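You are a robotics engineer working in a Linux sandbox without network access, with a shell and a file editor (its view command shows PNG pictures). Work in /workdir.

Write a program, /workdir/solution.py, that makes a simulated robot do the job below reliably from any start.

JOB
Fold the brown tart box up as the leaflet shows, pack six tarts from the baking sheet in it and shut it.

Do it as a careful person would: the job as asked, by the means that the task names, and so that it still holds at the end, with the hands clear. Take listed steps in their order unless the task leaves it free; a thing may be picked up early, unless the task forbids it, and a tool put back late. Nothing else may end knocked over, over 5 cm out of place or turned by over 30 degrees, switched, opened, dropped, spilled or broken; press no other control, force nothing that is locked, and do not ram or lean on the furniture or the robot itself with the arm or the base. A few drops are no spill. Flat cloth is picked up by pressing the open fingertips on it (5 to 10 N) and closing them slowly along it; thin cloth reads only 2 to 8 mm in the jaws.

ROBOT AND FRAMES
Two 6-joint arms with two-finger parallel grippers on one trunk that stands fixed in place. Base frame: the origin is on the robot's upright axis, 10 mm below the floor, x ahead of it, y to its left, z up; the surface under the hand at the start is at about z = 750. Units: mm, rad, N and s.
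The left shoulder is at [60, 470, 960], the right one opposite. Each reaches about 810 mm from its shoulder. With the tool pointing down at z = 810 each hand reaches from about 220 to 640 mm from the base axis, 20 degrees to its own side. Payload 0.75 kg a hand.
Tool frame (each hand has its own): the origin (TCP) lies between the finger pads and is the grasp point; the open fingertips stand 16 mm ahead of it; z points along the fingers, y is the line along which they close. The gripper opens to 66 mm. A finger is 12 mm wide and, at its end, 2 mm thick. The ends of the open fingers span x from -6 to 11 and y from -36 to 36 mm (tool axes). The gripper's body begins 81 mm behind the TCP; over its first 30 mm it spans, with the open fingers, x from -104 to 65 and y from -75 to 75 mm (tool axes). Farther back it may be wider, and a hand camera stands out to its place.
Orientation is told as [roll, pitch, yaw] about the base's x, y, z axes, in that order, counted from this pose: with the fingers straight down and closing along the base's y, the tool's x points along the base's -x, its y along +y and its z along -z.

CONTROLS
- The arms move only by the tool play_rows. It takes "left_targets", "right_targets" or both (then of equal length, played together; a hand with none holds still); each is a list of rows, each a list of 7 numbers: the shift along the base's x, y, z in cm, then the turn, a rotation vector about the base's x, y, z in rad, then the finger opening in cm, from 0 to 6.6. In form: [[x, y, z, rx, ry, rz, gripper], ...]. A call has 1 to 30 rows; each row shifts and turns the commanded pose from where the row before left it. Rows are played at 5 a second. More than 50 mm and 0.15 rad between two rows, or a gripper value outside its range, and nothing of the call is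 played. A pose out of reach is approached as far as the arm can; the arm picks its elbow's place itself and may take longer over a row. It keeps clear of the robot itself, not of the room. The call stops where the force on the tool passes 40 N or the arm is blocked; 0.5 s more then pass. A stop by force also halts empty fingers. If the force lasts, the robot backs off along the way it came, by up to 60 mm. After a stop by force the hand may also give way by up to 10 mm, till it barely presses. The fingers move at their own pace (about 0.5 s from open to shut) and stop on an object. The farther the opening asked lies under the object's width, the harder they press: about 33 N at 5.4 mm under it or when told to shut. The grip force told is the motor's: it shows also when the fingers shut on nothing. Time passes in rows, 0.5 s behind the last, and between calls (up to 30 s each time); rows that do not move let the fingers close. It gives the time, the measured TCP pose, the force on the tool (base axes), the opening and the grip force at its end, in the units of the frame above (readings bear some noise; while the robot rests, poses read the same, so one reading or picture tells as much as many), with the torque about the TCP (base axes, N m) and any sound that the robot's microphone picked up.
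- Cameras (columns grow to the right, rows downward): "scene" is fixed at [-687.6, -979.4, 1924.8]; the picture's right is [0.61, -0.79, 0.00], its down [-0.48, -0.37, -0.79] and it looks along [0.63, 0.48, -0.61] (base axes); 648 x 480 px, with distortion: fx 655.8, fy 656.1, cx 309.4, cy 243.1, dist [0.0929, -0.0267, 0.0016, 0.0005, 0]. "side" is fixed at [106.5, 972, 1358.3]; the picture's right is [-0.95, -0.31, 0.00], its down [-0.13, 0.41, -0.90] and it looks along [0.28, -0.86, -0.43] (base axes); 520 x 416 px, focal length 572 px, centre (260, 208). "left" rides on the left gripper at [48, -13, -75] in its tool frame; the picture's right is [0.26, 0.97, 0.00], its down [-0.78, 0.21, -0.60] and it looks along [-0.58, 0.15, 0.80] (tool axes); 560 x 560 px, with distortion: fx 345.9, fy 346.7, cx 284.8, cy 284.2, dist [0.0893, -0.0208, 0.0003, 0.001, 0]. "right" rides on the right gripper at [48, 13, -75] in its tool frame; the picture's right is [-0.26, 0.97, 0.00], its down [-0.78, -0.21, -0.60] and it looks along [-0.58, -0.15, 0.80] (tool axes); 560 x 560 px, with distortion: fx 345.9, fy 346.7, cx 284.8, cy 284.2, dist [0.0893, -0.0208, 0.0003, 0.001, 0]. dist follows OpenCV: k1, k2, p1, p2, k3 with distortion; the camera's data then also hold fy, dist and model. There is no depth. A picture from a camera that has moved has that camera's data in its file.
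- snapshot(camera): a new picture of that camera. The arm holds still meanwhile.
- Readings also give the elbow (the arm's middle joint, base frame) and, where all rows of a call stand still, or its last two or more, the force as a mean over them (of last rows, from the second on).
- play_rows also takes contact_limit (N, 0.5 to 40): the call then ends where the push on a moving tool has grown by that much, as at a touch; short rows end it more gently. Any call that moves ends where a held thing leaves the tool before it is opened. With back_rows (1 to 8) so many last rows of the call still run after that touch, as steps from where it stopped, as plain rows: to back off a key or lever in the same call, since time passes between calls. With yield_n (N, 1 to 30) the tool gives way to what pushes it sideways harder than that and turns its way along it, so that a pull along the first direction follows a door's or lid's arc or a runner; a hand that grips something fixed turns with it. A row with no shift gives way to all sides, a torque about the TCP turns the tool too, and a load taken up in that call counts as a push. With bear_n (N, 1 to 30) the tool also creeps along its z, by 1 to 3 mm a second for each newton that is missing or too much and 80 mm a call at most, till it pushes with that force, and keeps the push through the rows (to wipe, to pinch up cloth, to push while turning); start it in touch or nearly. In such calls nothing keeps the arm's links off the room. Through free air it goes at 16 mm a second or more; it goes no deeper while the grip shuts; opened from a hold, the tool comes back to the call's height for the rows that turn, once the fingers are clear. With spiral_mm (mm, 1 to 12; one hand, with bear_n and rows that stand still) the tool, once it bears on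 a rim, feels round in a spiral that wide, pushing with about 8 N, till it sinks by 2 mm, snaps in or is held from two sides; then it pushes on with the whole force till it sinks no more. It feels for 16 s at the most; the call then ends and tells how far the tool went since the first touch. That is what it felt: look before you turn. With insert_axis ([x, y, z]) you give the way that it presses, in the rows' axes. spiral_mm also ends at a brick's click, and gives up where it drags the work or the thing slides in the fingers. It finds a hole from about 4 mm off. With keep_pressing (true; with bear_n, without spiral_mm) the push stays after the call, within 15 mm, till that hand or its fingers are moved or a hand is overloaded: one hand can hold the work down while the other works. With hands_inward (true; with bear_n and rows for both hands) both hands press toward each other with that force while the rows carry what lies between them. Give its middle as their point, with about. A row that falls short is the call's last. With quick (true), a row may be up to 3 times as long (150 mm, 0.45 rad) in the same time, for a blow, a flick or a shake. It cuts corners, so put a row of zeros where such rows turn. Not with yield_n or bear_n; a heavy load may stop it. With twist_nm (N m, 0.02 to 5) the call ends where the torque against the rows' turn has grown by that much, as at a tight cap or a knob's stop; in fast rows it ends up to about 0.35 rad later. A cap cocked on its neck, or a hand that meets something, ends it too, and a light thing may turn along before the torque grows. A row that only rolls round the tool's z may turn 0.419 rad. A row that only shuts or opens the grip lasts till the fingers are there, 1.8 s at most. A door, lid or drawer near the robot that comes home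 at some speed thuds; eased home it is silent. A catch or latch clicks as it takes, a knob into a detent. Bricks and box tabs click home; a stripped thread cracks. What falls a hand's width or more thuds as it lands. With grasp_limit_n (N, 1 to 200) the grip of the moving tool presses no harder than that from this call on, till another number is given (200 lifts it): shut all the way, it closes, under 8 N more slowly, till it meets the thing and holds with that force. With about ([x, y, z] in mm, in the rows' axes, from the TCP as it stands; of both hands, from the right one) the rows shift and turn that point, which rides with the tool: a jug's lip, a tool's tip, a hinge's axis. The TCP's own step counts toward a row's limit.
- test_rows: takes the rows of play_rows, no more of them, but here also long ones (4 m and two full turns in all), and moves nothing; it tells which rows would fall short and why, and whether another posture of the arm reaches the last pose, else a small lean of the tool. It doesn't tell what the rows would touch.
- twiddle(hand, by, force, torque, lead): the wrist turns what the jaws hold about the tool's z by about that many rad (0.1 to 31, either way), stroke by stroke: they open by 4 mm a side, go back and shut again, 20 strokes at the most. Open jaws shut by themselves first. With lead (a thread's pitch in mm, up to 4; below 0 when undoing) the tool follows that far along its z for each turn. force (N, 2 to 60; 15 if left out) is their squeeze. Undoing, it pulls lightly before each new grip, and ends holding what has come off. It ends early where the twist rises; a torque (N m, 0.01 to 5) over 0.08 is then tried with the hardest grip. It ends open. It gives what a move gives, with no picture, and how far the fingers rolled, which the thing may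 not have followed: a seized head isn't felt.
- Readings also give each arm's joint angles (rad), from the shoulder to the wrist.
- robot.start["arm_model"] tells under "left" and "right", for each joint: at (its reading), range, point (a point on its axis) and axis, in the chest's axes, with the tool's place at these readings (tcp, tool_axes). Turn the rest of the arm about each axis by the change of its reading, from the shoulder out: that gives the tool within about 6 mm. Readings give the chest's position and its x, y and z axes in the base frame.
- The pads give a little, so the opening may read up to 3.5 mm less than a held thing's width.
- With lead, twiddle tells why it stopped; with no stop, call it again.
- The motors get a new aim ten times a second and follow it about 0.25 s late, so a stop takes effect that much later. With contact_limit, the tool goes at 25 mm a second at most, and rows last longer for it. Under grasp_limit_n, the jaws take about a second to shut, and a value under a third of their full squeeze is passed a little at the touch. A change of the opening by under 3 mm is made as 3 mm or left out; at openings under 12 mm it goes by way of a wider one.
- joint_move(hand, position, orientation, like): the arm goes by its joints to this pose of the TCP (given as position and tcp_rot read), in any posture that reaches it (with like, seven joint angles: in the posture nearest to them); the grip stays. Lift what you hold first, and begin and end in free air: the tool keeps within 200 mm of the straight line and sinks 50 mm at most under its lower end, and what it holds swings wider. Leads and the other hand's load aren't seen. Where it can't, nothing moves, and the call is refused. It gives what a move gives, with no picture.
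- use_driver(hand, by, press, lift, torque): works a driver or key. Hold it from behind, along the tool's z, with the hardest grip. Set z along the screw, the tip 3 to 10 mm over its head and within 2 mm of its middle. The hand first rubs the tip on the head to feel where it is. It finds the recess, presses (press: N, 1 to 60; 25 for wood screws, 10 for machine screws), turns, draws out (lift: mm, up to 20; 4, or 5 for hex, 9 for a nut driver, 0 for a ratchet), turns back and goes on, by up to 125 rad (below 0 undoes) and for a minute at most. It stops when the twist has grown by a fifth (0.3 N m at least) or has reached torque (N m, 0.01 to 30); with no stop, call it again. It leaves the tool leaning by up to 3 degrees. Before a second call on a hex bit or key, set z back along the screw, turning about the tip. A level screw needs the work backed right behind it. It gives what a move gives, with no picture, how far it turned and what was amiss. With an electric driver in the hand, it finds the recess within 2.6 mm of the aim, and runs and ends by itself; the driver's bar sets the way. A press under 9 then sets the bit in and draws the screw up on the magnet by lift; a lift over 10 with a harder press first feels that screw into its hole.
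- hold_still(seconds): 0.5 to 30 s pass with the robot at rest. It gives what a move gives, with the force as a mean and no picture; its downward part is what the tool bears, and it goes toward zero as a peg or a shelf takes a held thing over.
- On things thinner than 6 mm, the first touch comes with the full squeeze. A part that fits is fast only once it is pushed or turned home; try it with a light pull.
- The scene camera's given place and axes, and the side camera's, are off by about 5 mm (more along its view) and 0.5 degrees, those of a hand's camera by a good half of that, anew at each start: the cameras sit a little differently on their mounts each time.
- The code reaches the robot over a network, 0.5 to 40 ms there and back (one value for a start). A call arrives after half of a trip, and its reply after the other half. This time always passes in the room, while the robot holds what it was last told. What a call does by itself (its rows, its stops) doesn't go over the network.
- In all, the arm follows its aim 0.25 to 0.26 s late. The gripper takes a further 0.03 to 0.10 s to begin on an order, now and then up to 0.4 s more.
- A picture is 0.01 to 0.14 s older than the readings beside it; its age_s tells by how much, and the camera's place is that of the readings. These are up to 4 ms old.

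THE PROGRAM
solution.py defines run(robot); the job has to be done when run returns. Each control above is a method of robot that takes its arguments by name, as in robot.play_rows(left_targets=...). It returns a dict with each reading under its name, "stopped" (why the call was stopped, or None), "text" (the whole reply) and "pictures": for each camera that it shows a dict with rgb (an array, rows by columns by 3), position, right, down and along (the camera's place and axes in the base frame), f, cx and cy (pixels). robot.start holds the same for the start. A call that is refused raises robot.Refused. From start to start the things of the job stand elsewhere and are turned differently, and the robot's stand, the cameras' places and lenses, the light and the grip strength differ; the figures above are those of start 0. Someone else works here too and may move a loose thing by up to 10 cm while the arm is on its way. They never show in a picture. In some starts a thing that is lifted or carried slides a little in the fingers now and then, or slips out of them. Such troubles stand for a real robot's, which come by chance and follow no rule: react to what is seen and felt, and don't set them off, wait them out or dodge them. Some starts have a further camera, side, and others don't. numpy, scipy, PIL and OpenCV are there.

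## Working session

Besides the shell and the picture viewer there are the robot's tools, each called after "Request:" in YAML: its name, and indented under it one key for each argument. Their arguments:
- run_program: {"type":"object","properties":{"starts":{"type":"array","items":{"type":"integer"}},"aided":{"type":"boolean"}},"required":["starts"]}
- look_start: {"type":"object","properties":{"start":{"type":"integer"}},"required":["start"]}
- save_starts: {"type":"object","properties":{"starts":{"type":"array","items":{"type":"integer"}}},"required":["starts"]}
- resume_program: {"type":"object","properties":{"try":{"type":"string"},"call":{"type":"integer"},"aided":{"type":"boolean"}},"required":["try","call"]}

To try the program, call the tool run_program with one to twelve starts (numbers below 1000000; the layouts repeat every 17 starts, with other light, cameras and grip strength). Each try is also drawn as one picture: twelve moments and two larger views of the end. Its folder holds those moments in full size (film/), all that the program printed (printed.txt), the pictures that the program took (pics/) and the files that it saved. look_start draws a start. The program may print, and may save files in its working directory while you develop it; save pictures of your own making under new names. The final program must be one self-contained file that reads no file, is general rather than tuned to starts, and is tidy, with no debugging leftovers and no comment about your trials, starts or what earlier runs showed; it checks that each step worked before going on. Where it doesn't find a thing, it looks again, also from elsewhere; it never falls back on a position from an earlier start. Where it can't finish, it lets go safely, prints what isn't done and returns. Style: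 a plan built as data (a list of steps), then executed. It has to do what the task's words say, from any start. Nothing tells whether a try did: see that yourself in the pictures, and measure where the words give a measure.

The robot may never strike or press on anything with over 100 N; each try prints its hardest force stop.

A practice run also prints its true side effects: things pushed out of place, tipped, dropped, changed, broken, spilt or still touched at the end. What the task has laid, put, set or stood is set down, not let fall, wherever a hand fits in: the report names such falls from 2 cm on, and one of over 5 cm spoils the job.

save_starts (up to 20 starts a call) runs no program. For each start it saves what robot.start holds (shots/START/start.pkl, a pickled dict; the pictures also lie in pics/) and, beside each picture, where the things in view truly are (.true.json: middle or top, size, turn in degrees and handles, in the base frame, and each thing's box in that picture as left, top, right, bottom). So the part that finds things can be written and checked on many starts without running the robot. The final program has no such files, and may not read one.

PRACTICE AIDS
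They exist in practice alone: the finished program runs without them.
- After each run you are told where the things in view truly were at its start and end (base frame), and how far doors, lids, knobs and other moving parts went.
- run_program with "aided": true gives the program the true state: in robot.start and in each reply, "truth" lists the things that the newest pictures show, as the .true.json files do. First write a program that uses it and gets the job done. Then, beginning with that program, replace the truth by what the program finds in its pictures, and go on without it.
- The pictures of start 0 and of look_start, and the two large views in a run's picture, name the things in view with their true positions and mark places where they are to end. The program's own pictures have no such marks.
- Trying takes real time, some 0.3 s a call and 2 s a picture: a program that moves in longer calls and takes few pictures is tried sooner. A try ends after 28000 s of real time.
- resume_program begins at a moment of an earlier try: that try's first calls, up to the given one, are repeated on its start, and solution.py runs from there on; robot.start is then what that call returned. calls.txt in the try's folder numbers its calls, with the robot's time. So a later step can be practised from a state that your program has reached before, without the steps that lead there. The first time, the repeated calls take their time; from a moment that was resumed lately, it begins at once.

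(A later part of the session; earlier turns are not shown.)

View /tmp/ends.png

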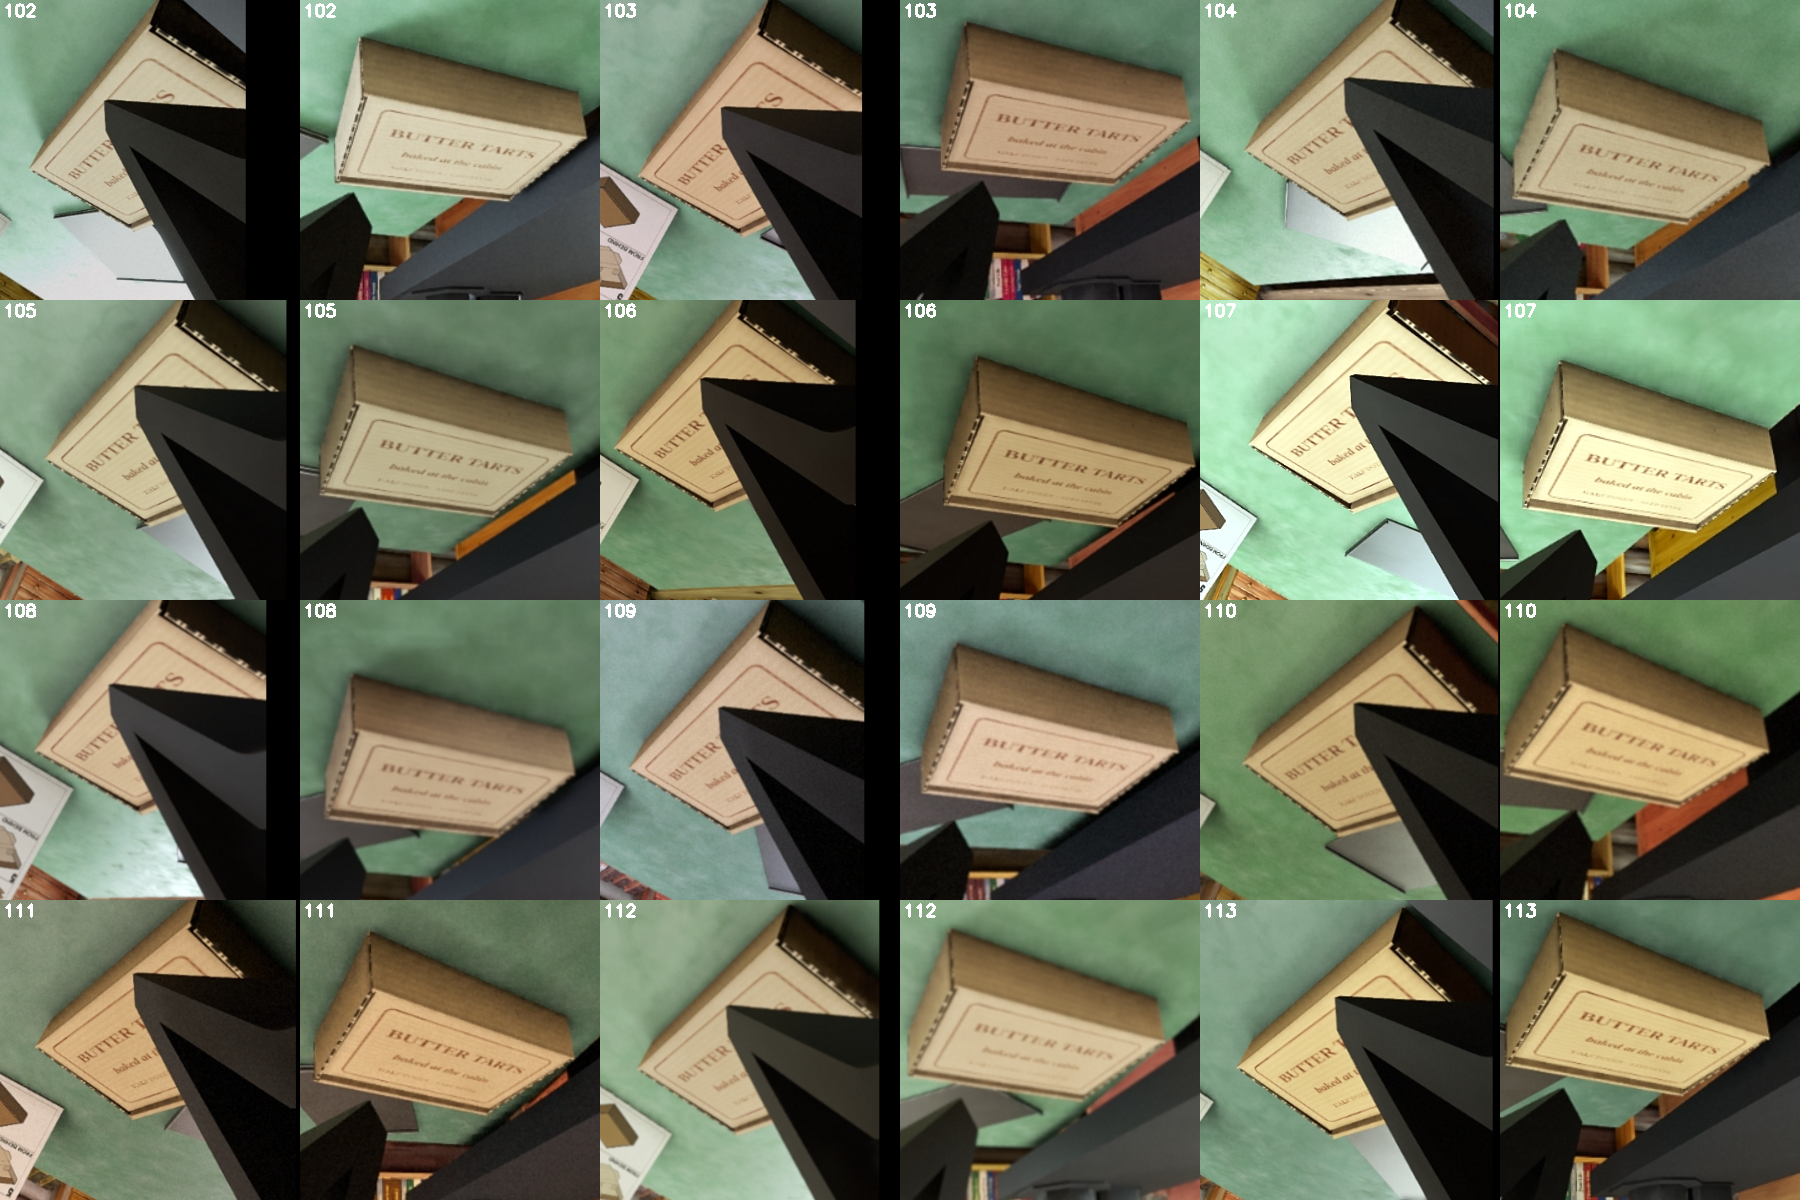

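Request:
run_program:
  starts: [114,115,116,117,118,31414,500006,500008,500010,500011,500012,999999]
  aided: false

```text
start 114: the program ran to its end; ended at 2920 s after 1830 calls; force stops 1, the hardest at 44 N; side effects: none; picture: runs/091_start114/film.png
truly, at the start (base frame, mm): brown tart box middle [403.0, -92.0, 746.0], turned 166.0 degrees; tart middle [402.0, 291.0, 759.0], turned -9.0 degrees; brown tart box inside top [402.0, -94.0, 748.0], turned 166.0 degrees; tart middle [411.0, 215.0, 759.0], turned -83.0 degrees; tart middle [486.0, 301.0, 759.0], turned 28.0 degrees; tart middle [477.0, 377.0, 759.0], turned 102.0 degrees; tart middle [495.0, 224.0, 759.0], turned -46.0 degrees; tart middle [393.0, 367.0, 759.0], turned 65.0 degrees; brown tart box right front ear middle [301.0, 44.0, 746.0], turned to -0.0 degrees (shut 90.0, open 0.0); brown tart box right side middle [275.0, -60.0, 746.0], turned to 0.0 degrees (shut 90.0, open 0.0); brown tart box front wall middle [429.0, 12.0, 746.0], turned to -0.0 degrees (shut 90.0, open 0.0); brown tart box wall top middle [436.0, 40.0, 746.0], turned to -0.0 degrees (shut 90.0, open 0.0); brown tart box right back ear middle [249.0, -164.0, 746.0], turned to 0.0 degrees (shut 90.0, open 0.0); brown tart box inner wall middle [442.0, 68.0, 746.0], turned to -0.0 degrees (shut 90.0, open 0.0); brown tart box back wall middle [377.0, -196.0, 746.0], turned to -0.0 degrees (shut 90.0, open 0.0); baking sheet middle [444.0, 296.0, 750.0], turned 7.0 degrees
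truly, at the end (base frame, mm): brown tart box middle [361.0, -34.0, 746.0], turned -166.0 degrees; tart middle [430.0, -59.0, 758.0], turned -73.0 degrees; brown tart box inside top [362.0, -35.0, 748.0], turned -166.0 degrees; tart middle [310.0, -82.0, 758.0], turned -76.0 degrees; tart middle [373.0, -67.0, 758.0], turned 124.0 degrees; tart middle [417.0, 6.0, 758.0], turned 38.0 degrees; tart middle [298.0, -19.0, 758.0], turned -35.0 degrees; tart middle [356.0, -7.0, 758.0], turned 87.0 degrees; brown tart box left back ear middle [456.0, -92.0, 772.0], turned to 89.4 degrees (shut 90.0, open 0.0); baking sheet middle [444.0, 296.0, 750.0], turned 7.0 degrees; brown tart box back wall middle [381.0, -114.0, 772.0], turned to 87.5 degrees (shut 90.0, open 0.0); brown tart box right back ear middle [304.0, -128.0, 772.0], turned to 89.5 degrees (shut 90.0, open 0.0); brown tart box lid middle [363.0, -41.0, 797.0], turned to 92.6 degrees (shut 90.0, open 0.0); brown tart box left lid wing middle [462.0, -13.0, 778.0], turned to 87.9 degrees (shut 90.0, open 0.0); tart box leaflet middle [793.0, -83.0, 878.0], turned -92.0 degrees; brown tart box left side middle [465.0, -9.0, 772.0], turned to 89.3 degrees (shut 90.0, open 0.0)
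truly, parts that move: brown tart box right front ear turns from 90 (shut) to 0 (open) degrees: -0 at the start, -33 to 148.2 on the way, 89.6 at the end; brown tart box right side turns from 90 (shut) to 0 (open) degrees: 0 at the start, 0 to 148 on the way, 90.1 at the end; brown tart box front wall turns from 90 (shut) to 0 (open) degrees: -0 at the start, -0.1 to 90.6 on the way, 89.5 at the end; brown tart box wall top turns from 90 (shut) to 0 (open) degrees: -0 at the start, -0.6 to 80.9 on the way, 80.4 at the end; brown tart box right back ear turns from 90 (shut) to 0 (open) degrees: 0 at the start, -32.9 to 158.2 on the way, 89.5 at the end; brown tart box inner wall turns from 90 (shut) to 0 (open) degrees: -0 at the start, -0 to 144 on the way, 98.7 at the end; brown tart box back wall turns from 90 (shut) to 0 (open) degrees: -0 at the start, -0.1 to 90.5 on the way, 87.5 at the end; brown tart box right lid wing turns from 90 (shut) to 0 (open) degrees: 0 at the start, 0 to 154.2 on the way, 88.1 at the end
The box is folded up, holds six tarts and is shut.

start 115: the program ran to its end; ended at 2834 s after 1761 calls; force stops 0; side effects: none; picture: runs/091_start115/film.png
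truly, at the start (base frame, mm): brown tart box middle [447.0, -167.0, 733.0], turned 175.0 degrees; tart middle [484.0, 215.0, 745.0], turned 15.0 degrees; brown tart box inside top [447.0, -169.0, 734.0], turned 175.0 degrees; tart middle [492.0, 292.0, 745.0], turned 89.0 degrees; tart middle [477.0, 138.0, 745.0], turned -59.0 degrees; tart middle [406.0, 300.0, 745.0], turned 52.0 degrees; tart middle [391.0, 146.0, 745.0], turned -96.0 degrees; tart middle [398.0, 223.0, 745.0], turned -22.0 degrees; brown tart box right front ear middle [326.0, -48.0, 733.0], turned to -0.0 degrees (shut 90.0, open 0.0); brown tart box right side middle [316.0, -155.0, 733.0], turned to 0.0 degrees (shut 90.0, open 0.0); brown tart box front wall middle [457.0, -61.0, 733.0], turned to -0.0 degrees (shut 90.0, open 0.0); brown tart box wall top middle [460.0, -32.0, 733.0], turned to -0.0 degrees (shut 90.0, open 0.0); brown tart box inner wall middle [463.0, -4.0, 733.0], turned to -0.0 degrees (shut 90.0, open 0.0); brown tart box right back ear middle [306.0, -261.0, 733.0], turned to 0.0 degrees (shut 90.0, open 0.0); baking sheet middle [441.0, 219.0, 736.0], turned -6.0 degrees; brown tart box back wall middle [437.0, -274.0, 733.0], turned to -0.0 degrees (shut 90.0, open 0.0)
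truly, at the end (base frame, mm): brown tart box middle [356.0, -53.0, 733.0], turned -180.0 degrees; tart middle [418.0, -92.0, 745.0], turned -98.0 degrees; brown tart box inside top [356.0, -55.0, 734.0], turned -180.0 degrees; tart middle [297.0, -92.0, 745.0], turned -101.0 degrees; tart middle [362.0, -89.0, 745.0], turned 98.0 degrees; tart middle [417.0, -30.0, 745.0], turned 14.0 degrees; tart middle [298.0, -26.0, 745.0], turned 53.0 degrees; tart middle [358.0, -25.0, 745.0], turned -49.0 degrees; brown tart box left back ear middle [434.0, -132.0, 758.0], turned to 89.5 degrees (shut 90.0, open 0.0); brown tart box back wall middle [356.0, -136.0, 759.0], turned to 87.6 degrees (shut 90.0, open 0.0); brown tart box left lid wing middle [458.0, -58.0, 761.0], turned to 90.6 degrees (shut 90.0, open 0.0); brown tart box left side middle [463.0, -53.0, 759.0], turned to 90.0 degrees (shut 90.0, open 0.0); baking sheet middle [441.0, 232.0, 736.0], turned -5.0 degrees; brown tart box lid middle [356.0, -60.0, 781.0], turned to 94.4 degrees (shut 90.0, open 0.0); brown tart box right back ear middle [278.0, -132.0, 759.0], turned to 89.5 degrees (shut 90.0, open 0.0); tart box leaflet middle [796.0, -169.0, 864.0], turned -69.0 degrees
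truly, parts that move: brown tart box right front ear turns from 90 (shut) to 0 (open) degrees: -0 at the start, -59 to 146 on the way, 89.6 at the end; brown tart box right side turns from 90 (shut) to 0 (open) degrees: 0 at the start, 0 to 155 on the way, 89.7 at the end; brown tart box front wall turns from 90 (shut) to 0 (open) degrees: -0 at the start, -1.3 to 94.6 on the way, 89.5 at the end; brown tart box wall top turns from 90 (shut) to 0 (open) degrees: -0 at the start, -3 to 80.8 on the way, 80.3 at the end; brown tart box inner wall turns from 90 (shut) to 0 (open) degrees: -0 at the start, -0 to 141.7 on the way, 98.8 at the end; brown tart box right back ear turns from 90 (shut) to 0 (open) degrees: 0 at the start, -58.9 to 159.5 on the way, 89.5 at the end; brown tart box back wall turns from 90 (shut) to 0 (open) degrees: -0 at the start, -0.1 to 90.9 on the way, 87.6 at the end; brown tart box left front ear turns from 90 (shut) to 0 (open) degrees: -0 at the start, -39.6 to 135.4 on the way, 89.6 at the end
The box is folded up, holds six tarts and is shut.

start 116: the program ran to its end; ended at 2480 s after 1526 calls; force stops 0; side effects: none; picture: runs/091_start116/film.png
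truly, at the start (base frame, mm): brown tart box middle [276.0, -85.0, 744.0], turned 166.0 degrees; tart middle [488.0, 234.0, 758.0], turned -17.0 degrees; brown tart box inside top [276.0, -87.0, 746.0], turned 166.0 degrees; tart middle [372.0, 255.0, 758.0], turned 20.0 degrees; tart middle [423.0, 186.0, 758.0], turned -54.0 degrees; tart middle [322.0, 324.0, 758.0], turned 94.0 degrees; tart middle [438.0, 303.0, 758.0], turned 57.0 degrees; tart middle [387.0, 372.0, 758.0], turned 131.0 degrees; brown tart box front wall middle [302.0, 19.0, 744.0], turned to -0.0 degrees (shut 90.0, open 0.0); brown tart box wall top middle [309.0, 47.0, 744.0], turned to -0.0 degrees (shut 90.0, open 0.0); brown tart box inner wall middle [316.0, 74.0, 744.0], turned to -0.0 degrees (shut 90.0, open 0.0); brown tart box right front ear middle [174.0, 51.0, 744.0], turned to -0.0 degrees (shut 90.0, open 0.0); brown tart box left front ear middle [431.0, -13.0, 744.0], turned to -0.0 degrees (shut 90.0, open 0.0); brown tart box right side middle [148.0, -53.0, 744.0], turned to -0.0 degrees (shut 90.0, open 0.0); brown tart box left side middle [405.0, -117.0, 744.0], turned to 0.0 degrees (shut 90.0, open 0.0); brown tart box back wall middle [250.0, -189.0, 744.0], turned to -0.0 degrees (shut 90.0, open 0.0)
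truly, at the end (base frame, mm): brown tart box middle [348.0, -31.0, 744.0], turned 179.0 degrees; tart middle [407.0, -66.0, 757.0], turned 130.0 degrees; brown tart box inside top [348.0, -33.0, 746.0], turned 179.0 degrees; tart middle [289.0, -64.0, 757.0], turned -60.0 degrees; tart middle [349.0, -67.0, 757.0], turned 67.0 degrees; tart middle [408.0, -5.0, 757.0], turned -16.0 degrees; tart middle [288.0, -4.0, 757.0], turned 93.0 degrees; tart middle [350.0, -6.0, 757.0], turned -44.0 degrees; brown tart box left back ear middle [425.0, -110.0, 770.0], turned to 89.7 degrees (shut 90.0, open 0.0); baking sheet middle [405.0, 279.0, 748.0], turned 36.0 degrees; brown tart box back wall middle [347.0, -114.0, 770.0], turned to 87.6 degrees (shut 90.0, open 0.0); tart box leaflet middle [691.0, -110.0, 875.0], turned -90.0 degrees; brown tart box left lid wing middle [450.0, -37.0, 774.0], turned to 89.4 degrees (shut 90.0, open 0.0); brown tart box left side middle [455.0, -33.0, 770.0], turned to 89.4 degrees (shut 90.0, open 0.0); brown tart box lid middle [348.0, -38.0, 794.0], turned to 93.4 degrees (shut 90.0, open 0.0); brown tart box wall top middle [349.0, 48.0, 796.0], turned to 80.6 degrees (shut 90.0, open 0.0)
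truly, parts that move: brown tart box front wall turns from 90 (shut) to 0 (open) degrees: -0 at the start, -0.1 to 90.6 on the way, 89.5 at the end; brown tart box wall top turns from 90 (shut) to 0 (open) degrees: -0 at the start, -0.5 to 81.9 on the way, 80.6 at the end; brown tart box inner wall turns from 90 (shut) to 0 (open) degrees: -0 at the start, -0 to 143.3 on the way, 98.5 at the end; brown tart box right front ear turns from 90 (shut) to 0 (open) degrees: -0 at the start, -13.6 to 143.7 on the way, 89.6 at the end; brown tart box left front ear turns from 90 (shut) to 0 (open) degrees: -0 at the start, -15.9 to 135 on the way, 89.6 at the end; brown tart box right side turns from 90 (shut) to 0 (open) degrees: -0 at the start, -0 to 140.9 on the way, 90.1 at the end; brown tart box left side turns from 90 (shut) to 0 (open) degrees: 0 at the start, 0 to 141.9 on the way, 89.4 at the end; brown tart box back wall turns from 90 (shut) to 0 (open) degrees: -0 at the start, -0.4 to 89.9 on the way, 87.6 at the end
The box is folded up, holds six tarts and is shut.

start 117: the program ran to its end; ended at 2487 s after 1499 calls; force stops 0; side effects: none; picture: runs/091_start117/film.png
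truly, at the start (base frame, mm): brown tart box middle [346.0, -71.0, 735.0], turned 162.0 degrees; tart middle [367.0, 355.0, 749.0], turned 88.0 degrees; brown tart box inside top [346.0, -73.0, 737.0], turned 162.0 degrees; tart middle [274.0, 240.0, 749.0], turned -124.0 degrees; tart middle [426.0, 307.0, 749.0], turned 51.0 degrees; tart middle [333.0, 192.0, 749.0], turned -161.0 degrees; tart middle [320.0, 298.0, 749.0], turned 162.0 degrees; tart middle [380.0, 250.0, 749.0], turned 125.0 degrees; brown tart box right front ear middle [254.0, 72.0, 735.0], turned to -0.0 degrees (shut 90.0, open 0.0); brown tart box right side middle [220.0, -30.0, 735.0], turned to 0.0 degrees (shut 90.0, open 0.0); brown tart box front wall middle [379.0, 31.0, 735.0], turned to -0.0 degrees (shut 90.0, open 0.0); brown tart box wall top middle [388.0, 59.0, 735.0], turned to -0.0 degrees (shut 90.0, open 0.0); brown tart box inner wall middle [397.0, 86.0, 735.0], turned to -0.0 degrees (shut 90.0, open 0.0); brown tart box right back ear middle [188.0, -132.0, 735.0], turned to 0.0 degrees (shut 90.0, open 0.0); brown tart box back wall middle [313.0, -173.0, 735.0], turned to -0.0 degrees (shut 90.0, open 0.0); brown tart box left front ear middle [505.0, -9.0, 735.0], turned to -0.0 degrees (shut 90.0, open 0.0)
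truly, at the end (base frame, mm): brown tart box middle [351.0, -30.0, 735.0], turned 178.0 degrees; tart middle [410.0, -68.0, 748.0], turned -168.0 degrees; brown tart box inside top [351.0, -32.0, 737.0], turned 178.0 degrees; tart middle [291.0, -64.0, 748.0], turned 34.0 degrees; tart middle [352.0, -65.0, 748.0], turned -74.0 degrees; tart middle [412.0, -8.0, 748.0], turned 87.0 degrees; tart middle [292.0, -3.0, 748.0], turned 50.0 degrees; tart middle [351.0, -5.0, 748.0], turned -162.0 degrees; baking sheet middle [349.0, 275.0, 739.0], turned 141.0 degrees; brown tart box left back ear middle [427.0, -111.0, 761.0], turned to 89.7 degrees (shut 90.0, open 0.0); brown tart box back wall middle [349.0, -113.0, 761.0], turned to 87.6 degrees (shut 90.0, open 0.0); brown tart box left lid wing middle [453.0, -38.0, 765.0], turned to 90.5 degrees (shut 90.0, open 0.0); tart box leaflet middle [691.0, -65.0, 867.0], turned -66.0 degrees; brown tart box left side middle [458.0, -33.0, 761.0], turned to 89.4 degrees (shut 90.0, open 0.0); brown tart box lid middle [351.0, -37.0, 785.0], turned to 93.4 degrees (shut 90.0, open 0.0); brown tart box right back ear middle [271.0, -106.0, 761.0], turned to 89.5 degrees (shut 90.0, open 0.0)
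truly, parts that move: brown tart box right front ear turns from 90 (shut) to 0 (open) degrees: -0 at the start, -17.1 to 131.7 on the way, 89.6 at the end; brown tart box right side turns from 90 (shut) to 0 (open) degrees: 0 at the start, 0 to 142.3 on the way, 89.8 at the end; brown tart box front wall turns from 90 (shut) to 0 (open) degrees: -0 at the start, -0.1 to 90.6 on the way, 89.5 at the end; brown tart box wall top turns from 90 (shut) to 0 (open) degrees: -0 at the start, -0.5 to 80.2 on the way, 80.2 at the end; brown tart box inner wall turns from 90 (shut) to 0 (open) degrees: -0 at the start, -0 to 141.2 on the way, 98.9 at the end; brown tart box right back ear turns from 90 (shut) to 0 (open) degrees: 0 at the start, -17.1 to 162 on the way, 89.5 at the end; brown tart box back wall turns from 90 (shut) to 0 (open) degrees: -0 at the start, -0.3 to 90.5 on the way, 87.6 at the end; brown tart box left front ear turns from 90 (shut) to 0 (open) degrees: -0 at the start, -19.1 to 134.1 on the way, 89.6 at the end
The box is folded up, holds six tarts and is shut.

start 118: the program ran to its end; ended at 2888 s after 1744 calls; force stops 0; side effects: none; picture: runs/091_start118/film.png
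truly, at the start (base frame, mm): brown tart box middle [419.0, -265.0, 742.0], turned -170.0 degrees; tart middle [476.0, 145.0, 756.0], turned -79.0 degrees; brown tart box inside top [420.0, -267.0, 744.0], turned -170.0 degrees; tart middle [440.0, 40.0, 756.0], turned -116.0 degrees; tart middle [405.0, 109.0, 756.0], turned -153.0 degrees; tart middle [511.0, 77.0, 756.0], turned -42.0 degrees; tart middle [582.0, 113.0, 756.0], turned 32.0 degrees; tart middle [547.0, 181.0, 756.0], turned -5.0 degrees; brown tart box inner wall middle [392.0, -103.0, 742.0], turned to -0.0 degrees (shut 90.0, open 0.0); brown tart box wall top middle [397.0, -131.0, 742.0], turned to -0.0 degrees (shut 90.0, open 0.0); brown tart box front wall middle [402.0, -160.0, 742.0], turned to -0.0 degrees (shut 90.0, open 0.0); brown tart box right front ear middle [271.0, -181.0, 742.0], turned to -0.0 degrees (shut 90.0, open 0.0); brown tart box right side middle [289.0, -287.0, 742.0], turned to 0.0 degrees (shut 90.0, open 0.0); baking sheet middle [493.0, 111.0, 746.0], turned -63.0 degrees; brown tart box left front ear middle [532.0, -137.0, 742.0], turned to -0.0 degrees (shut 90.0, open 0.0); brown tart box left side middle [550.0, -243.0, 742.0], turned to 0.0 degrees (shut 90.0, open 0.0)
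truly, at the end (base frame, mm): brown tart box middle [352.0, -107.0, 742.0], turned 178.0 degrees; tart middle [412.0, -146.0, 755.0], turned -13.0 degrees; brown tart box inside top [352.0, -108.0, 744.0], turned 178.0 degrees; tart middle [287.0, -137.0, 755.0], turned -104.0 degrees; tart middle [355.0, -141.0, 755.0], turned -68.0 degrees; tart middle [411.0, -83.0, 755.0], turned -174.0 degrees; tart middle [292.0, -77.0, 755.0], turned -49.0 degrees; tart middle [352.0, -79.0, 755.0], turned -117.0 degrees; brown tart box left back ear middle [427.0, -187.0, 768.0], turned to 89.5 degrees (shut 90.0, open 0.0); brown tart box back wall middle [349.0, -189.0, 768.0], turned to 87.6 degrees (shut 90.0, open 0.0); tart box leaflet middle [787.0, -276.0, 874.0], turned -75.0 degrees; brown tart box left lid wing middle [454.0, -114.0, 772.0], turned to 89.0 degrees (shut 90.0, open 0.0); brown tart box left side middle [458.0, -110.0, 768.0], turned to 90.0 degrees (shut 90.0, open 0.0); brown tart box lid middle [352.0, -114.0, 792.0], turned to 93.6 degrees (shut 90.0, open 0.0); brown tart box right back ear middle [272.0, -183.0, 768.0], turned to 89.5 degrees (shut 90.0, open 0.0); baking sheet middle [493.0, 114.0, 746.0], turned -64.0 degrees
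truly, parts that move: brown tart box inner wall turns from 90 (shut) to 0 (open) degrees: -0 at the start, -0 to 148.6 on the way, 100.9 at the end; brown tart box wall top turns from 90 (shut) to 0 (open) degrees: -0 at the start, -0.7 to 80.2 on the way, 78.2 at the end; brown tart box front wall turns from 90 (shut) to 0 (open) degrees: -0 at the start, -0.1 to 90.6 on the way, 89.6 at the end; brown tart box right front ear turns from 90 (shut) to 0 (open) degrees: -0 at the start, -28.5 to 147 on the way, 89.6 at the end; brown tart box right side turns from 90 (shut) to 0 (open) degrees: 0 at the start, 0 to 147 on the way, 90.9 at the end; brown tart box left front ear turns from 90 (shut) to 0 (open) degrees: -0 at the start, -22.3 to 138.8 on the way, 89.6 at the end; brown tart box left side turns from 90 (shut) to 0 (open) degrees: 0 at the start, 0 to 144.3 on the way, 90 at the end; brown tart box right back ear turns from 90 (shut) to 0 (open) degrees: 0 at the start, -28.4 to 160.8 on the way, 89.5 at the end
The box is folded up, holds six tarts and is shut.

start 31414: the program ran to its end; ended at 2639 s after 1663 calls; force stops 2, the hardest at 40 N; side effects: none; picture: runs/091_start31414/film.png
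truly, at the start (base frame, mm): brown tart box middle [346.0, -71.0, 735.0], turned 162.0 degrees; tart middle [367.0, 355.0, 749.0], turned 88.0 degrees; brown tart box inside top [346.0, -73.0, 737.0], turned 162.0 degrees; tart middle [274.0, 240.0, 749.0], turned -124.0 degrees; tart middle [426.0, 307.0, 749.0], turned 51.0 degrees; tart middle [333.0, 192.0, 749.0], turned -161.0 degrees; tart middle [320.0, 298.0, 749.0], turned 162.0 degrees; tart middle [380.0, 250.0, 749.0], turned 125.0 degrees; brown tart box right front ear middle [254.0, 72.0, 735.0], turned to -0.0 degrees (shut 90.0, open 0.0); brown tart box front wall middle [379.0, 31.0, 735.0], turned to -0.0 degrees (shut 90.0, open 0.0); brown tart box right side middle [220.0, -30.0, 735.0], turned to 0.0 degrees (shut 90.0, open 0.0); brown tart box wall top middle [388.0, 59.0, 735.0], turned to -0.0 degrees (shut 90.0, open 0.0); brown tart box inner wall middle [397.0, 86.0, 735.0], turned to -0.0 degrees (shut 90.0, open 0.0); brown tart box right back ear middle [188.0, -132.0, 735.0], turned to 0.0 degrees (shut 90.0, open 0.0); brown tart box back wall middle [313.0, -173.0, 735.0], turned to -0.0 degrees (shut 90.0, open 0.0); brown tart box left front ear middle [505.0, -9.0, 735.0], turned to -0.0 degrees (shut 90.0, open 0.0)
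truly, at the end (base frame, mm): brown tart box middle [353.0, -35.0, 735.0], turned 180.0 degrees; tart middle [415.0, -73.0, 748.0], turned -168.0 degrees; brown tart box inside top [353.0, -37.0, 737.0], turned 180.0 degrees; tart middle [289.0, -68.0, 748.0], turned 156.0 degrees; tart middle [354.0, -70.0, 748.0], turned 156.0 degrees; tart middle [411.0, -7.0, 748.0], turned 86.0 degrees; tart middle [295.0, -8.0, 748.0], turned 50.0 degrees; tart middle [354.0, -8.0, 748.0], turned -151.0 degrees; baking sheet middle [350.0, 275.0, 739.0], turned 141.0 degrees; brown tart box left back ear middle [431.0, -114.0, 761.0], turned to 89.7 degrees (shut 90.0, open 0.0); brown tart box back wall middle [353.0, -118.0, 761.0], turned to 87.6 degrees (shut 90.0, open 0.0); brown tart box left lid wing middle [455.0, -40.0, 765.0], turned to 89.6 degrees (shut 90.0, open 0.0); tart box leaflet middle [691.0, -65.0, 867.0], turned -66.0 degrees; brown tart box left side middle [460.0, -36.0, 761.0], turned to 89.4 degrees (shut 90.0, open 0.0); brown tart box lid middle [353.0, -42.0, 785.0], turned to 93.4 degrees (shut 90.0, open 0.0); brown tart box right back ear middle [275.0, -114.0, 761.0], turned to 89.5 degrees (shut 90.0, open 0.0)
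truly, parts that move: brown tart box right front ear turns from 90 (shut) to 0 (open) degrees: -0 at the start, -55.6 to 143 on the way, 89.6 at the end; brown tart box front wall turns from 90 (shut) to 0 (open) degrees: -0 at the start, -0.1 to 90.6 on the way, 89.5 at the end; brown tart box right side turns from 90 (shut) to 0 (open) degrees: 0 at the start, 0 to 153.9 on the way, 90.3 at the end; brown tart box wall top turns from 90 (shut) to 0 (open) degrees: -0 at the start, -0.8 to 82.1 on the way, 82 at the end; brown tart box inner wall turns from 90 (shut) to 0 (open) degrees: -0 at the start, -0 to 139 on the way, 97.1 at the end; brown tart box right back ear turns from 90 (shut) to 0 (open) degrees: 0 at the start, -55.6 to 159 on the way, 89.5 at the end; brown tart box back wall turns from 90 (shut) to 0 (open) degrees: -0 at the start, -0.1 to 90.5 on the way, 87.6 at the end; brown tart box left front ear turns from 90 (shut) to 0 (open) degrees: -0 at the start, -27.9 to 133.2 on the way, 89.6 at the end
The box is folded up, holds six tarts and is shut.

start 500006: the program ran to its end; ended at 2365 s after 1302 calls; force stops 0; side effects: none; picture: runs/091_start500006/film.png
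truly, at the start (base frame, mm): brown tart box middle [328.0, -305.0, 740.0], turned 156.0 degrees; tart middle [569.0, 31.0, 754.0], turned -89.0 degrees; brown tart box inside top [328.0, -306.0, 741.0], turned 156.0 degrees; tart middle [503.0, -11.0, 754.0], turned -52.0 degrees; tart middle [421.0, 117.0, 754.0], turned 160.0 degrees; tart middle [528.0, 95.0, 754.0], turned -163.0 degrees; tart middle [462.0, 53.0, 754.0], turned -126.0 degrees; tart middle [487.0, 159.0, 754.0], turned 123.0 degrees; brown tart box front wall middle [371.0, -206.0, 740.0], turned to -0.0 degrees (shut 90.0, open 0.0); brown tart box wall top middle [383.0, -180.0, 740.0], turned to -0.0 degrees (shut 90.0, open 0.0); brown tart box inner wall middle [394.0, -154.0, 740.0], turned to -0.0 degrees (shut 90.0, open 0.0); brown tart box right front ear middle [250.0, -153.0, 740.0], turned to -0.0 degrees (shut 90.0, open 0.0); brown tart box left front ear middle [492.0, -259.0, 740.0], turned to -0.0 degrees (shut 90.0, open 0.0); brown tart box right side middle [207.0, -252.0, 740.0], turned to 0.0 degrees (shut 90.0, open 0.0); brown tart box left side middle [449.0, -357.0, 740.0], turned to 0.0 degrees (shut 90.0, open 0.0); brown tart box back wall middle [285.0, -403.0, 740.0], turned to -0.0 degrees (shut 90.0, open 0.0)
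truly, at the end (base frame, mm): brown tart box middle [402.0, -249.0, 740.0], turned 170.0 degrees; tart middle [569.0, 31.0, 754.0], turned -89.0 degrees; brown tart box inside top [402.0, -251.0, 741.0], turned 170.0 degrees; tart middle [503.0, -11.0, 754.0], turned -52.0 degrees; tart middle [421.0, 117.0, 754.0], turned 160.0 degrees; tart middle [528.0, 95.0, 754.0], turned -163.0 degrees; tart middle [462.0, 53.0, 754.0], turned -126.0 degrees; tart middle [487.0, 159.0, 754.0], turned 123.0 degrees; brown tart box right front ear middle [340.0, -159.0, 765.0], turned to 89.6 degrees (shut 90.0, open 0.0); brown tart box right side middle [298.0, -231.0, 765.0], turned to 90.6 degrees (shut 90.0, open 0.0); brown tart box wall top middle [416.0, -172.0, 791.0], turned to 81.2 degrees (shut 90.0, open 0.0); brown tart box inner wall middle [415.0, -176.0, 767.0], turned to 97.9 degrees (shut 90.0, open 0.0); brown tart box front wall middle [416.0, -169.0, 765.0], turned to 89.5 degrees (shut 90.0, open 0.0); brown tart box right back ear middle [313.0, -310.0, 765.0], turned to 96.3 degrees (shut 90.0, open 0.0); brown tart box left front ear middle [492.0, -185.0, 765.0], turned to 89.6 degrees (shut 90.0, open 0.0); brown tart box back wall middle [384.0, -355.0, 740.0], turned to -0.1 degrees (shut 90.0, open 0.0)
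truly, parts that move: brown tart box front wall turns from 90 (shut) to 0 (open) degrees: -0 at the start, -0.1 to 90.6 on the way, 89.5 at the end; brown tart box wall top turns from 90 (shut) to 0 (open) degrees: -0 at the start, -0.3 to 81.4 on the way, 81.2 at the end; brown tart box inner wall turns from 90 (shut) to 0 (open) degrees: -0 at the start, -0 to 142.2 on the way, 97.9 at the end; brown tart box right front ear turns from 90 (shut) to 0 (open) degrees: -0 at the start, -60.7 to 150.6 on the way, 89.6 at the end; brown tart box left front ear turns from 90 (shut) to 0 (open) degrees: -0 at the start, -26.4 to 133 on the way, 89.6 at the end; brown tart box right side turns from 90 (shut) to 0 (open) degrees: 0 at the start, 0 to 155.4 on the way, 90.6 at the end; brown tart box left side turns from 90 (shut) to 0 (open) degrees: 0 at the start, 0 to 145.9 on the way, 90.1 at the end; brown tart box back wall turns from 90 (shut) to 0 (open) degrees: -0 at the start, -0.2 to 0.3 on the way, -0.1 at the end
Could not fold the back wall up: the fold does not hold. Not done: fold the back wall up; pack six tarts; shut the lid

start 500008: the program ran to its end; ended at 2509 s after 1516 calls; force stops 6, the hardest at 50 N; side effects: none; picture: runs/091_start500008/film.png
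truly, at the start (base frame, mm): brown tart box middle [330.0, -244.0, 735.0], turned 155.0 degrees; tart middle [431.0, 163.0, 749.0], turned 138.0 degrees; brown tart box inside top [330.0, -245.0, 737.0], turned 155.0 degrees; tart middle [353.0, 201.0, 749.0], turned 175.0 degrees; tart middle [398.0, 93.0, 749.0], turned -148.0 degrees; tart middle [319.0, 131.0, 749.0], turned -111.0 degrees; tart middle [465.0, 233.0, 749.0], turned 64.0 degrees; tart middle [386.0, 271.0, 749.0], turned 101.0 degrees; brown tart box wall top middle [387.0, -120.0, 735.0], turned to -0.0 degrees (shut 90.0, open 0.0); brown tart box front wall middle [375.0, -146.0, 735.0], turned to -0.0 degrees (shut 90.0, open 0.0); brown tart box inner wall middle [399.0, -94.0, 735.0], turned to -0.0 degrees (shut 90.0, open 0.0); brown tart box right front ear middle [255.0, -91.0, 735.0], turned to -0.0 degrees (shut 90.0, open 0.0); brown tart box right side middle [210.0, -189.0, 735.0], turned to 0.0 degrees (shut 90.0, open 0.0); baking sheet middle [392.0, 182.0, 739.0], turned 154.0 degrees; brown tart box left front ear middle [495.0, -201.0, 735.0], turned to -0.0 degrees (shut 90.0, open 0.0); brown tart box left side middle [451.0, -299.0, 735.0], turned to 0.0 degrees (shut 90.0, open 0.0)
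truly, at the end (base frame, mm): brown tart box middle [332.0, -283.0, 735.0], turned 168.0 degrees; tart middle [431.0, 163.0, 749.0], turned 138.0 degrees; brown tart box inside top [332.0, -284.0, 737.0], turned 168.0 degrees; tart middle [353.0, 201.0, 749.0], turned 175.0 degrees; tart middle [398.0, 93.0, 749.0], turned -148.0 degrees; tart middle [319.0, 131.0, 749.0], turned -111.0 degrees; tart middle [465.0, 233.0, 749.0], turned 64.0 degrees; tart middle [386.0, 271.0, 749.0], turned 101.0 degrees; brown tart box left side middle [436.0, -305.0, 761.0], turned to 90.4 degrees (shut 90.0, open 0.0); brown tart box left back ear middle [392.0, -375.0, 761.0], turned to 91.3 degrees (shut 90.0, open 0.0); brown tart box wall top middle [348.0, -206.0, 787.0], turned to 80.1 degrees (shut 90.0, open 0.0); brown tart box left front ear middle [424.0, -222.0, 761.0], turned to 89.6 degrees (shut 90.0, open 0.0); brown tart box inner wall middle [348.0, -210.0, 762.0], turned to 99.0 degrees (shut 90.0, open 0.0); tart box leaflet middle [622.0, -281.0, 866.0], turned -91.0 degrees; brown tart box front wall middle [349.0, -203.0, 761.0], turned to 89.5 degrees (shut 90.0, open 0.0); brown tart box back wall middle [310.0, -388.0, 735.0], turned to 0.0 degrees (shut 90.0, open 0.0)
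truly, parts that move: brown tart box wall top turns from 90 (shut) to 0 (open) degrees: -0 at the start, -5.5 to 80.5 on the way, 80.1 at the end; brown tart box front wall turns from 90 (shut) to 0 (open) degrees: -0 at the start, -3.2 to 90.6 on the way, 89.5 at the end; brown tart box inner wall turns from 90 (shut) to 0 (open) degrees: -0 at the start, -0 to 141.5 on the way, 99 at the end; brown tart box right front ear turns from 90 (shut) to 0 (open) degrees: -0 at the start, -27.8 to 150 on the way, 89.6 at the end; brown tart box right side turns from 90 (shut) to 0 (open) degrees: 0 at the start, 0 to 146.3 on the way, 90.3 at the end; brown tart box left front ear turns from 90 (shut) to 0 (open) degrees: -0 at the start, -22.5 to 136.8 on the way, 89.6 at the end; brown tart box left side turns from 90 (shut) to 0 (open) degrees: 0 at the start, 0 to 144.4 on the way, 90.4 at the end; brown tart box back wall turns from 90 (shut) to 0 (open) degrees: -0 at the start, -0.4 to 0.3 on the way, 0 at the end
Could not press the near back ear in: there is no room for the hands. Not done: press the near back ear in; fold the back wall up; pack six tarts; shut the lid

start 500010: the program ran to its end; ended at 2927 s after 1798 calls; force stops 1, the hardest at 40 N; side effects: none; picture: runs/091_start500010/film.png
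truly, at the start (base frame, mm): brown tart box middle [261.0, -219.0, 747.0], turned -179.0 degrees; tart middle [373.0, 194.0, 760.0], turned -57.0 degrees; brown tart box inside top [261.0, -221.0, 749.0], turned -179.0 degrees; tart middle [422.0, 251.0, 760.0], turned 17.0 degrees; tart middle [391.0, 80.0, 760.0], turned -94.0 degrees; tart middle [488.0, 194.0, 760.0], turned 54.0 degrees; tart middle [324.0, 137.0, 760.0], turned -131.0 degrees; tart middle [440.0, 137.0, 760.0], turned -20.0 degrees; baking sheet middle [406.0, 166.0, 751.0], turned -41.0 degrees; brown tart box left front ear middle [392.0, -110.0, 747.0], turned to -0.0 degrees (shut 90.0, open 0.0); brown tart box front wall middle [260.0, -112.0, 747.0], turned to -0.0 degrees (shut 90.0, open 0.0); brown tart box wall top middle [259.0, -83.0, 747.0], turned to -0.0 degrees (shut 90.0, open 0.0); brown tart box inner wall middle [259.0, -55.0, 747.0], turned to -0.0 degrees (shut 90.0, open 0.0); brown tart box left side middle [393.0, -217.0, 747.0], turned to 0.0 degrees (shut 90.0, open 0.0); brown tart box left back ear middle [395.0, -324.0, 747.0], turned to 0.0 degrees (shut 90.0, open 0.0); brown tart box back wall middle [263.0, -327.0, 747.0], turned to -0.0 degrees (shut 90.0, open 0.0)
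truly, at the end (base frame, mm): brown tart box middle [327.0, -76.0, 747.0], turned -174.0 degrees; tart middle [392.0, -108.0, 759.0], turned -26.0 degrees; brown tart box inside top [328.0, -77.0, 749.0], turned -174.0 degrees; tart middle [269.0, -119.0, 759.0], turned 170.0 degrees; tart middle [334.0, -109.0, 759.0], turned 36.0 degrees; tart middle [382.0, -42.0, 759.0], turned 84.0 degrees; tart middle [266.0, -55.0, 759.0], turned -19.0 degrees; tart middle [324.0, -48.0, 759.0], turned -84.0 degrees; tart box leaflet middle [644.0, -244.0, 879.0], turned -86.0 degrees; brown tart box left back ear middle [413.0, -146.0, 773.0], turned to 89.5 degrees (shut 90.0, open 0.0); brown tart box back wall middle [336.0, -158.0, 773.0], turned to 87.6 degrees (shut 90.0, open 0.0); brown tart box left lid wing middle [429.0, -69.0, 778.0], turned to 90.2 degrees (shut 90.0, open 0.0); brown tart box lid middle [328.0, -83.0, 797.0], turned to 93.2 degrees (shut 90.0, open 0.0); brown tart box left side middle [433.0, -65.0, 773.0], turned to 90.0 degrees (shut 90.0, open 0.0); baking sheet middle [406.0, 166.0, 751.0], turned -41.0 degrees; brown tart box right lid wing middle [229.0, -90.0, 778.0], turned to 97.9 degrees (shut 90.0, open 0.0)
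truly, parts that move: brown tart box left front ear turns from 90 (shut) to 0 (open) degrees: -0 at the start, -27.9 to 132.5 on the way, 89.6 at the end; brown tart box front wall turns from 90 (shut) to 0 (open) degrees: -0 at the start, -0.1 to 90.6 on the way, 89.6 at the end; brown tart box wall top turns from 90 (shut) to 0 (open) degrees: -0 at the start, -0.5 to 80.2 on the way, 78.8 at the end; brown tart box inner wall turns from 90 (shut) to 0 (open) degrees: -0 at the start, -0 to 145.7 on the way, 100.3 at the end; brown tart box left side turns from 90 (shut) to 0 (open) degrees: 0 at the start, 0 to 146.7 on the way, 90 at the end; brown tart box left back ear turns from 90 (shut) to 0 (open) degrees: 0 at the start, -27.9 to 153 on the way, 89.5 at the end; brown tart box back wall turns from 90 (shut) to 0 (open) degrees: -0 at the start, -1.2 to 89.9 on the way, 87.6 at the end; brown tart box lid turns from 90 (shut) to 0 (open) degrees: 0 at the start, -0.5 to 93.2 on the way, 93.2 at the end
The box is folded up, holds six tarts and is shut.

start 500011: the program ran to its end; ended at 2788 s after 1622 calls; force stops 1, the hardest at 40 N; side effects: none; picture: runs/091_start500011/film.png
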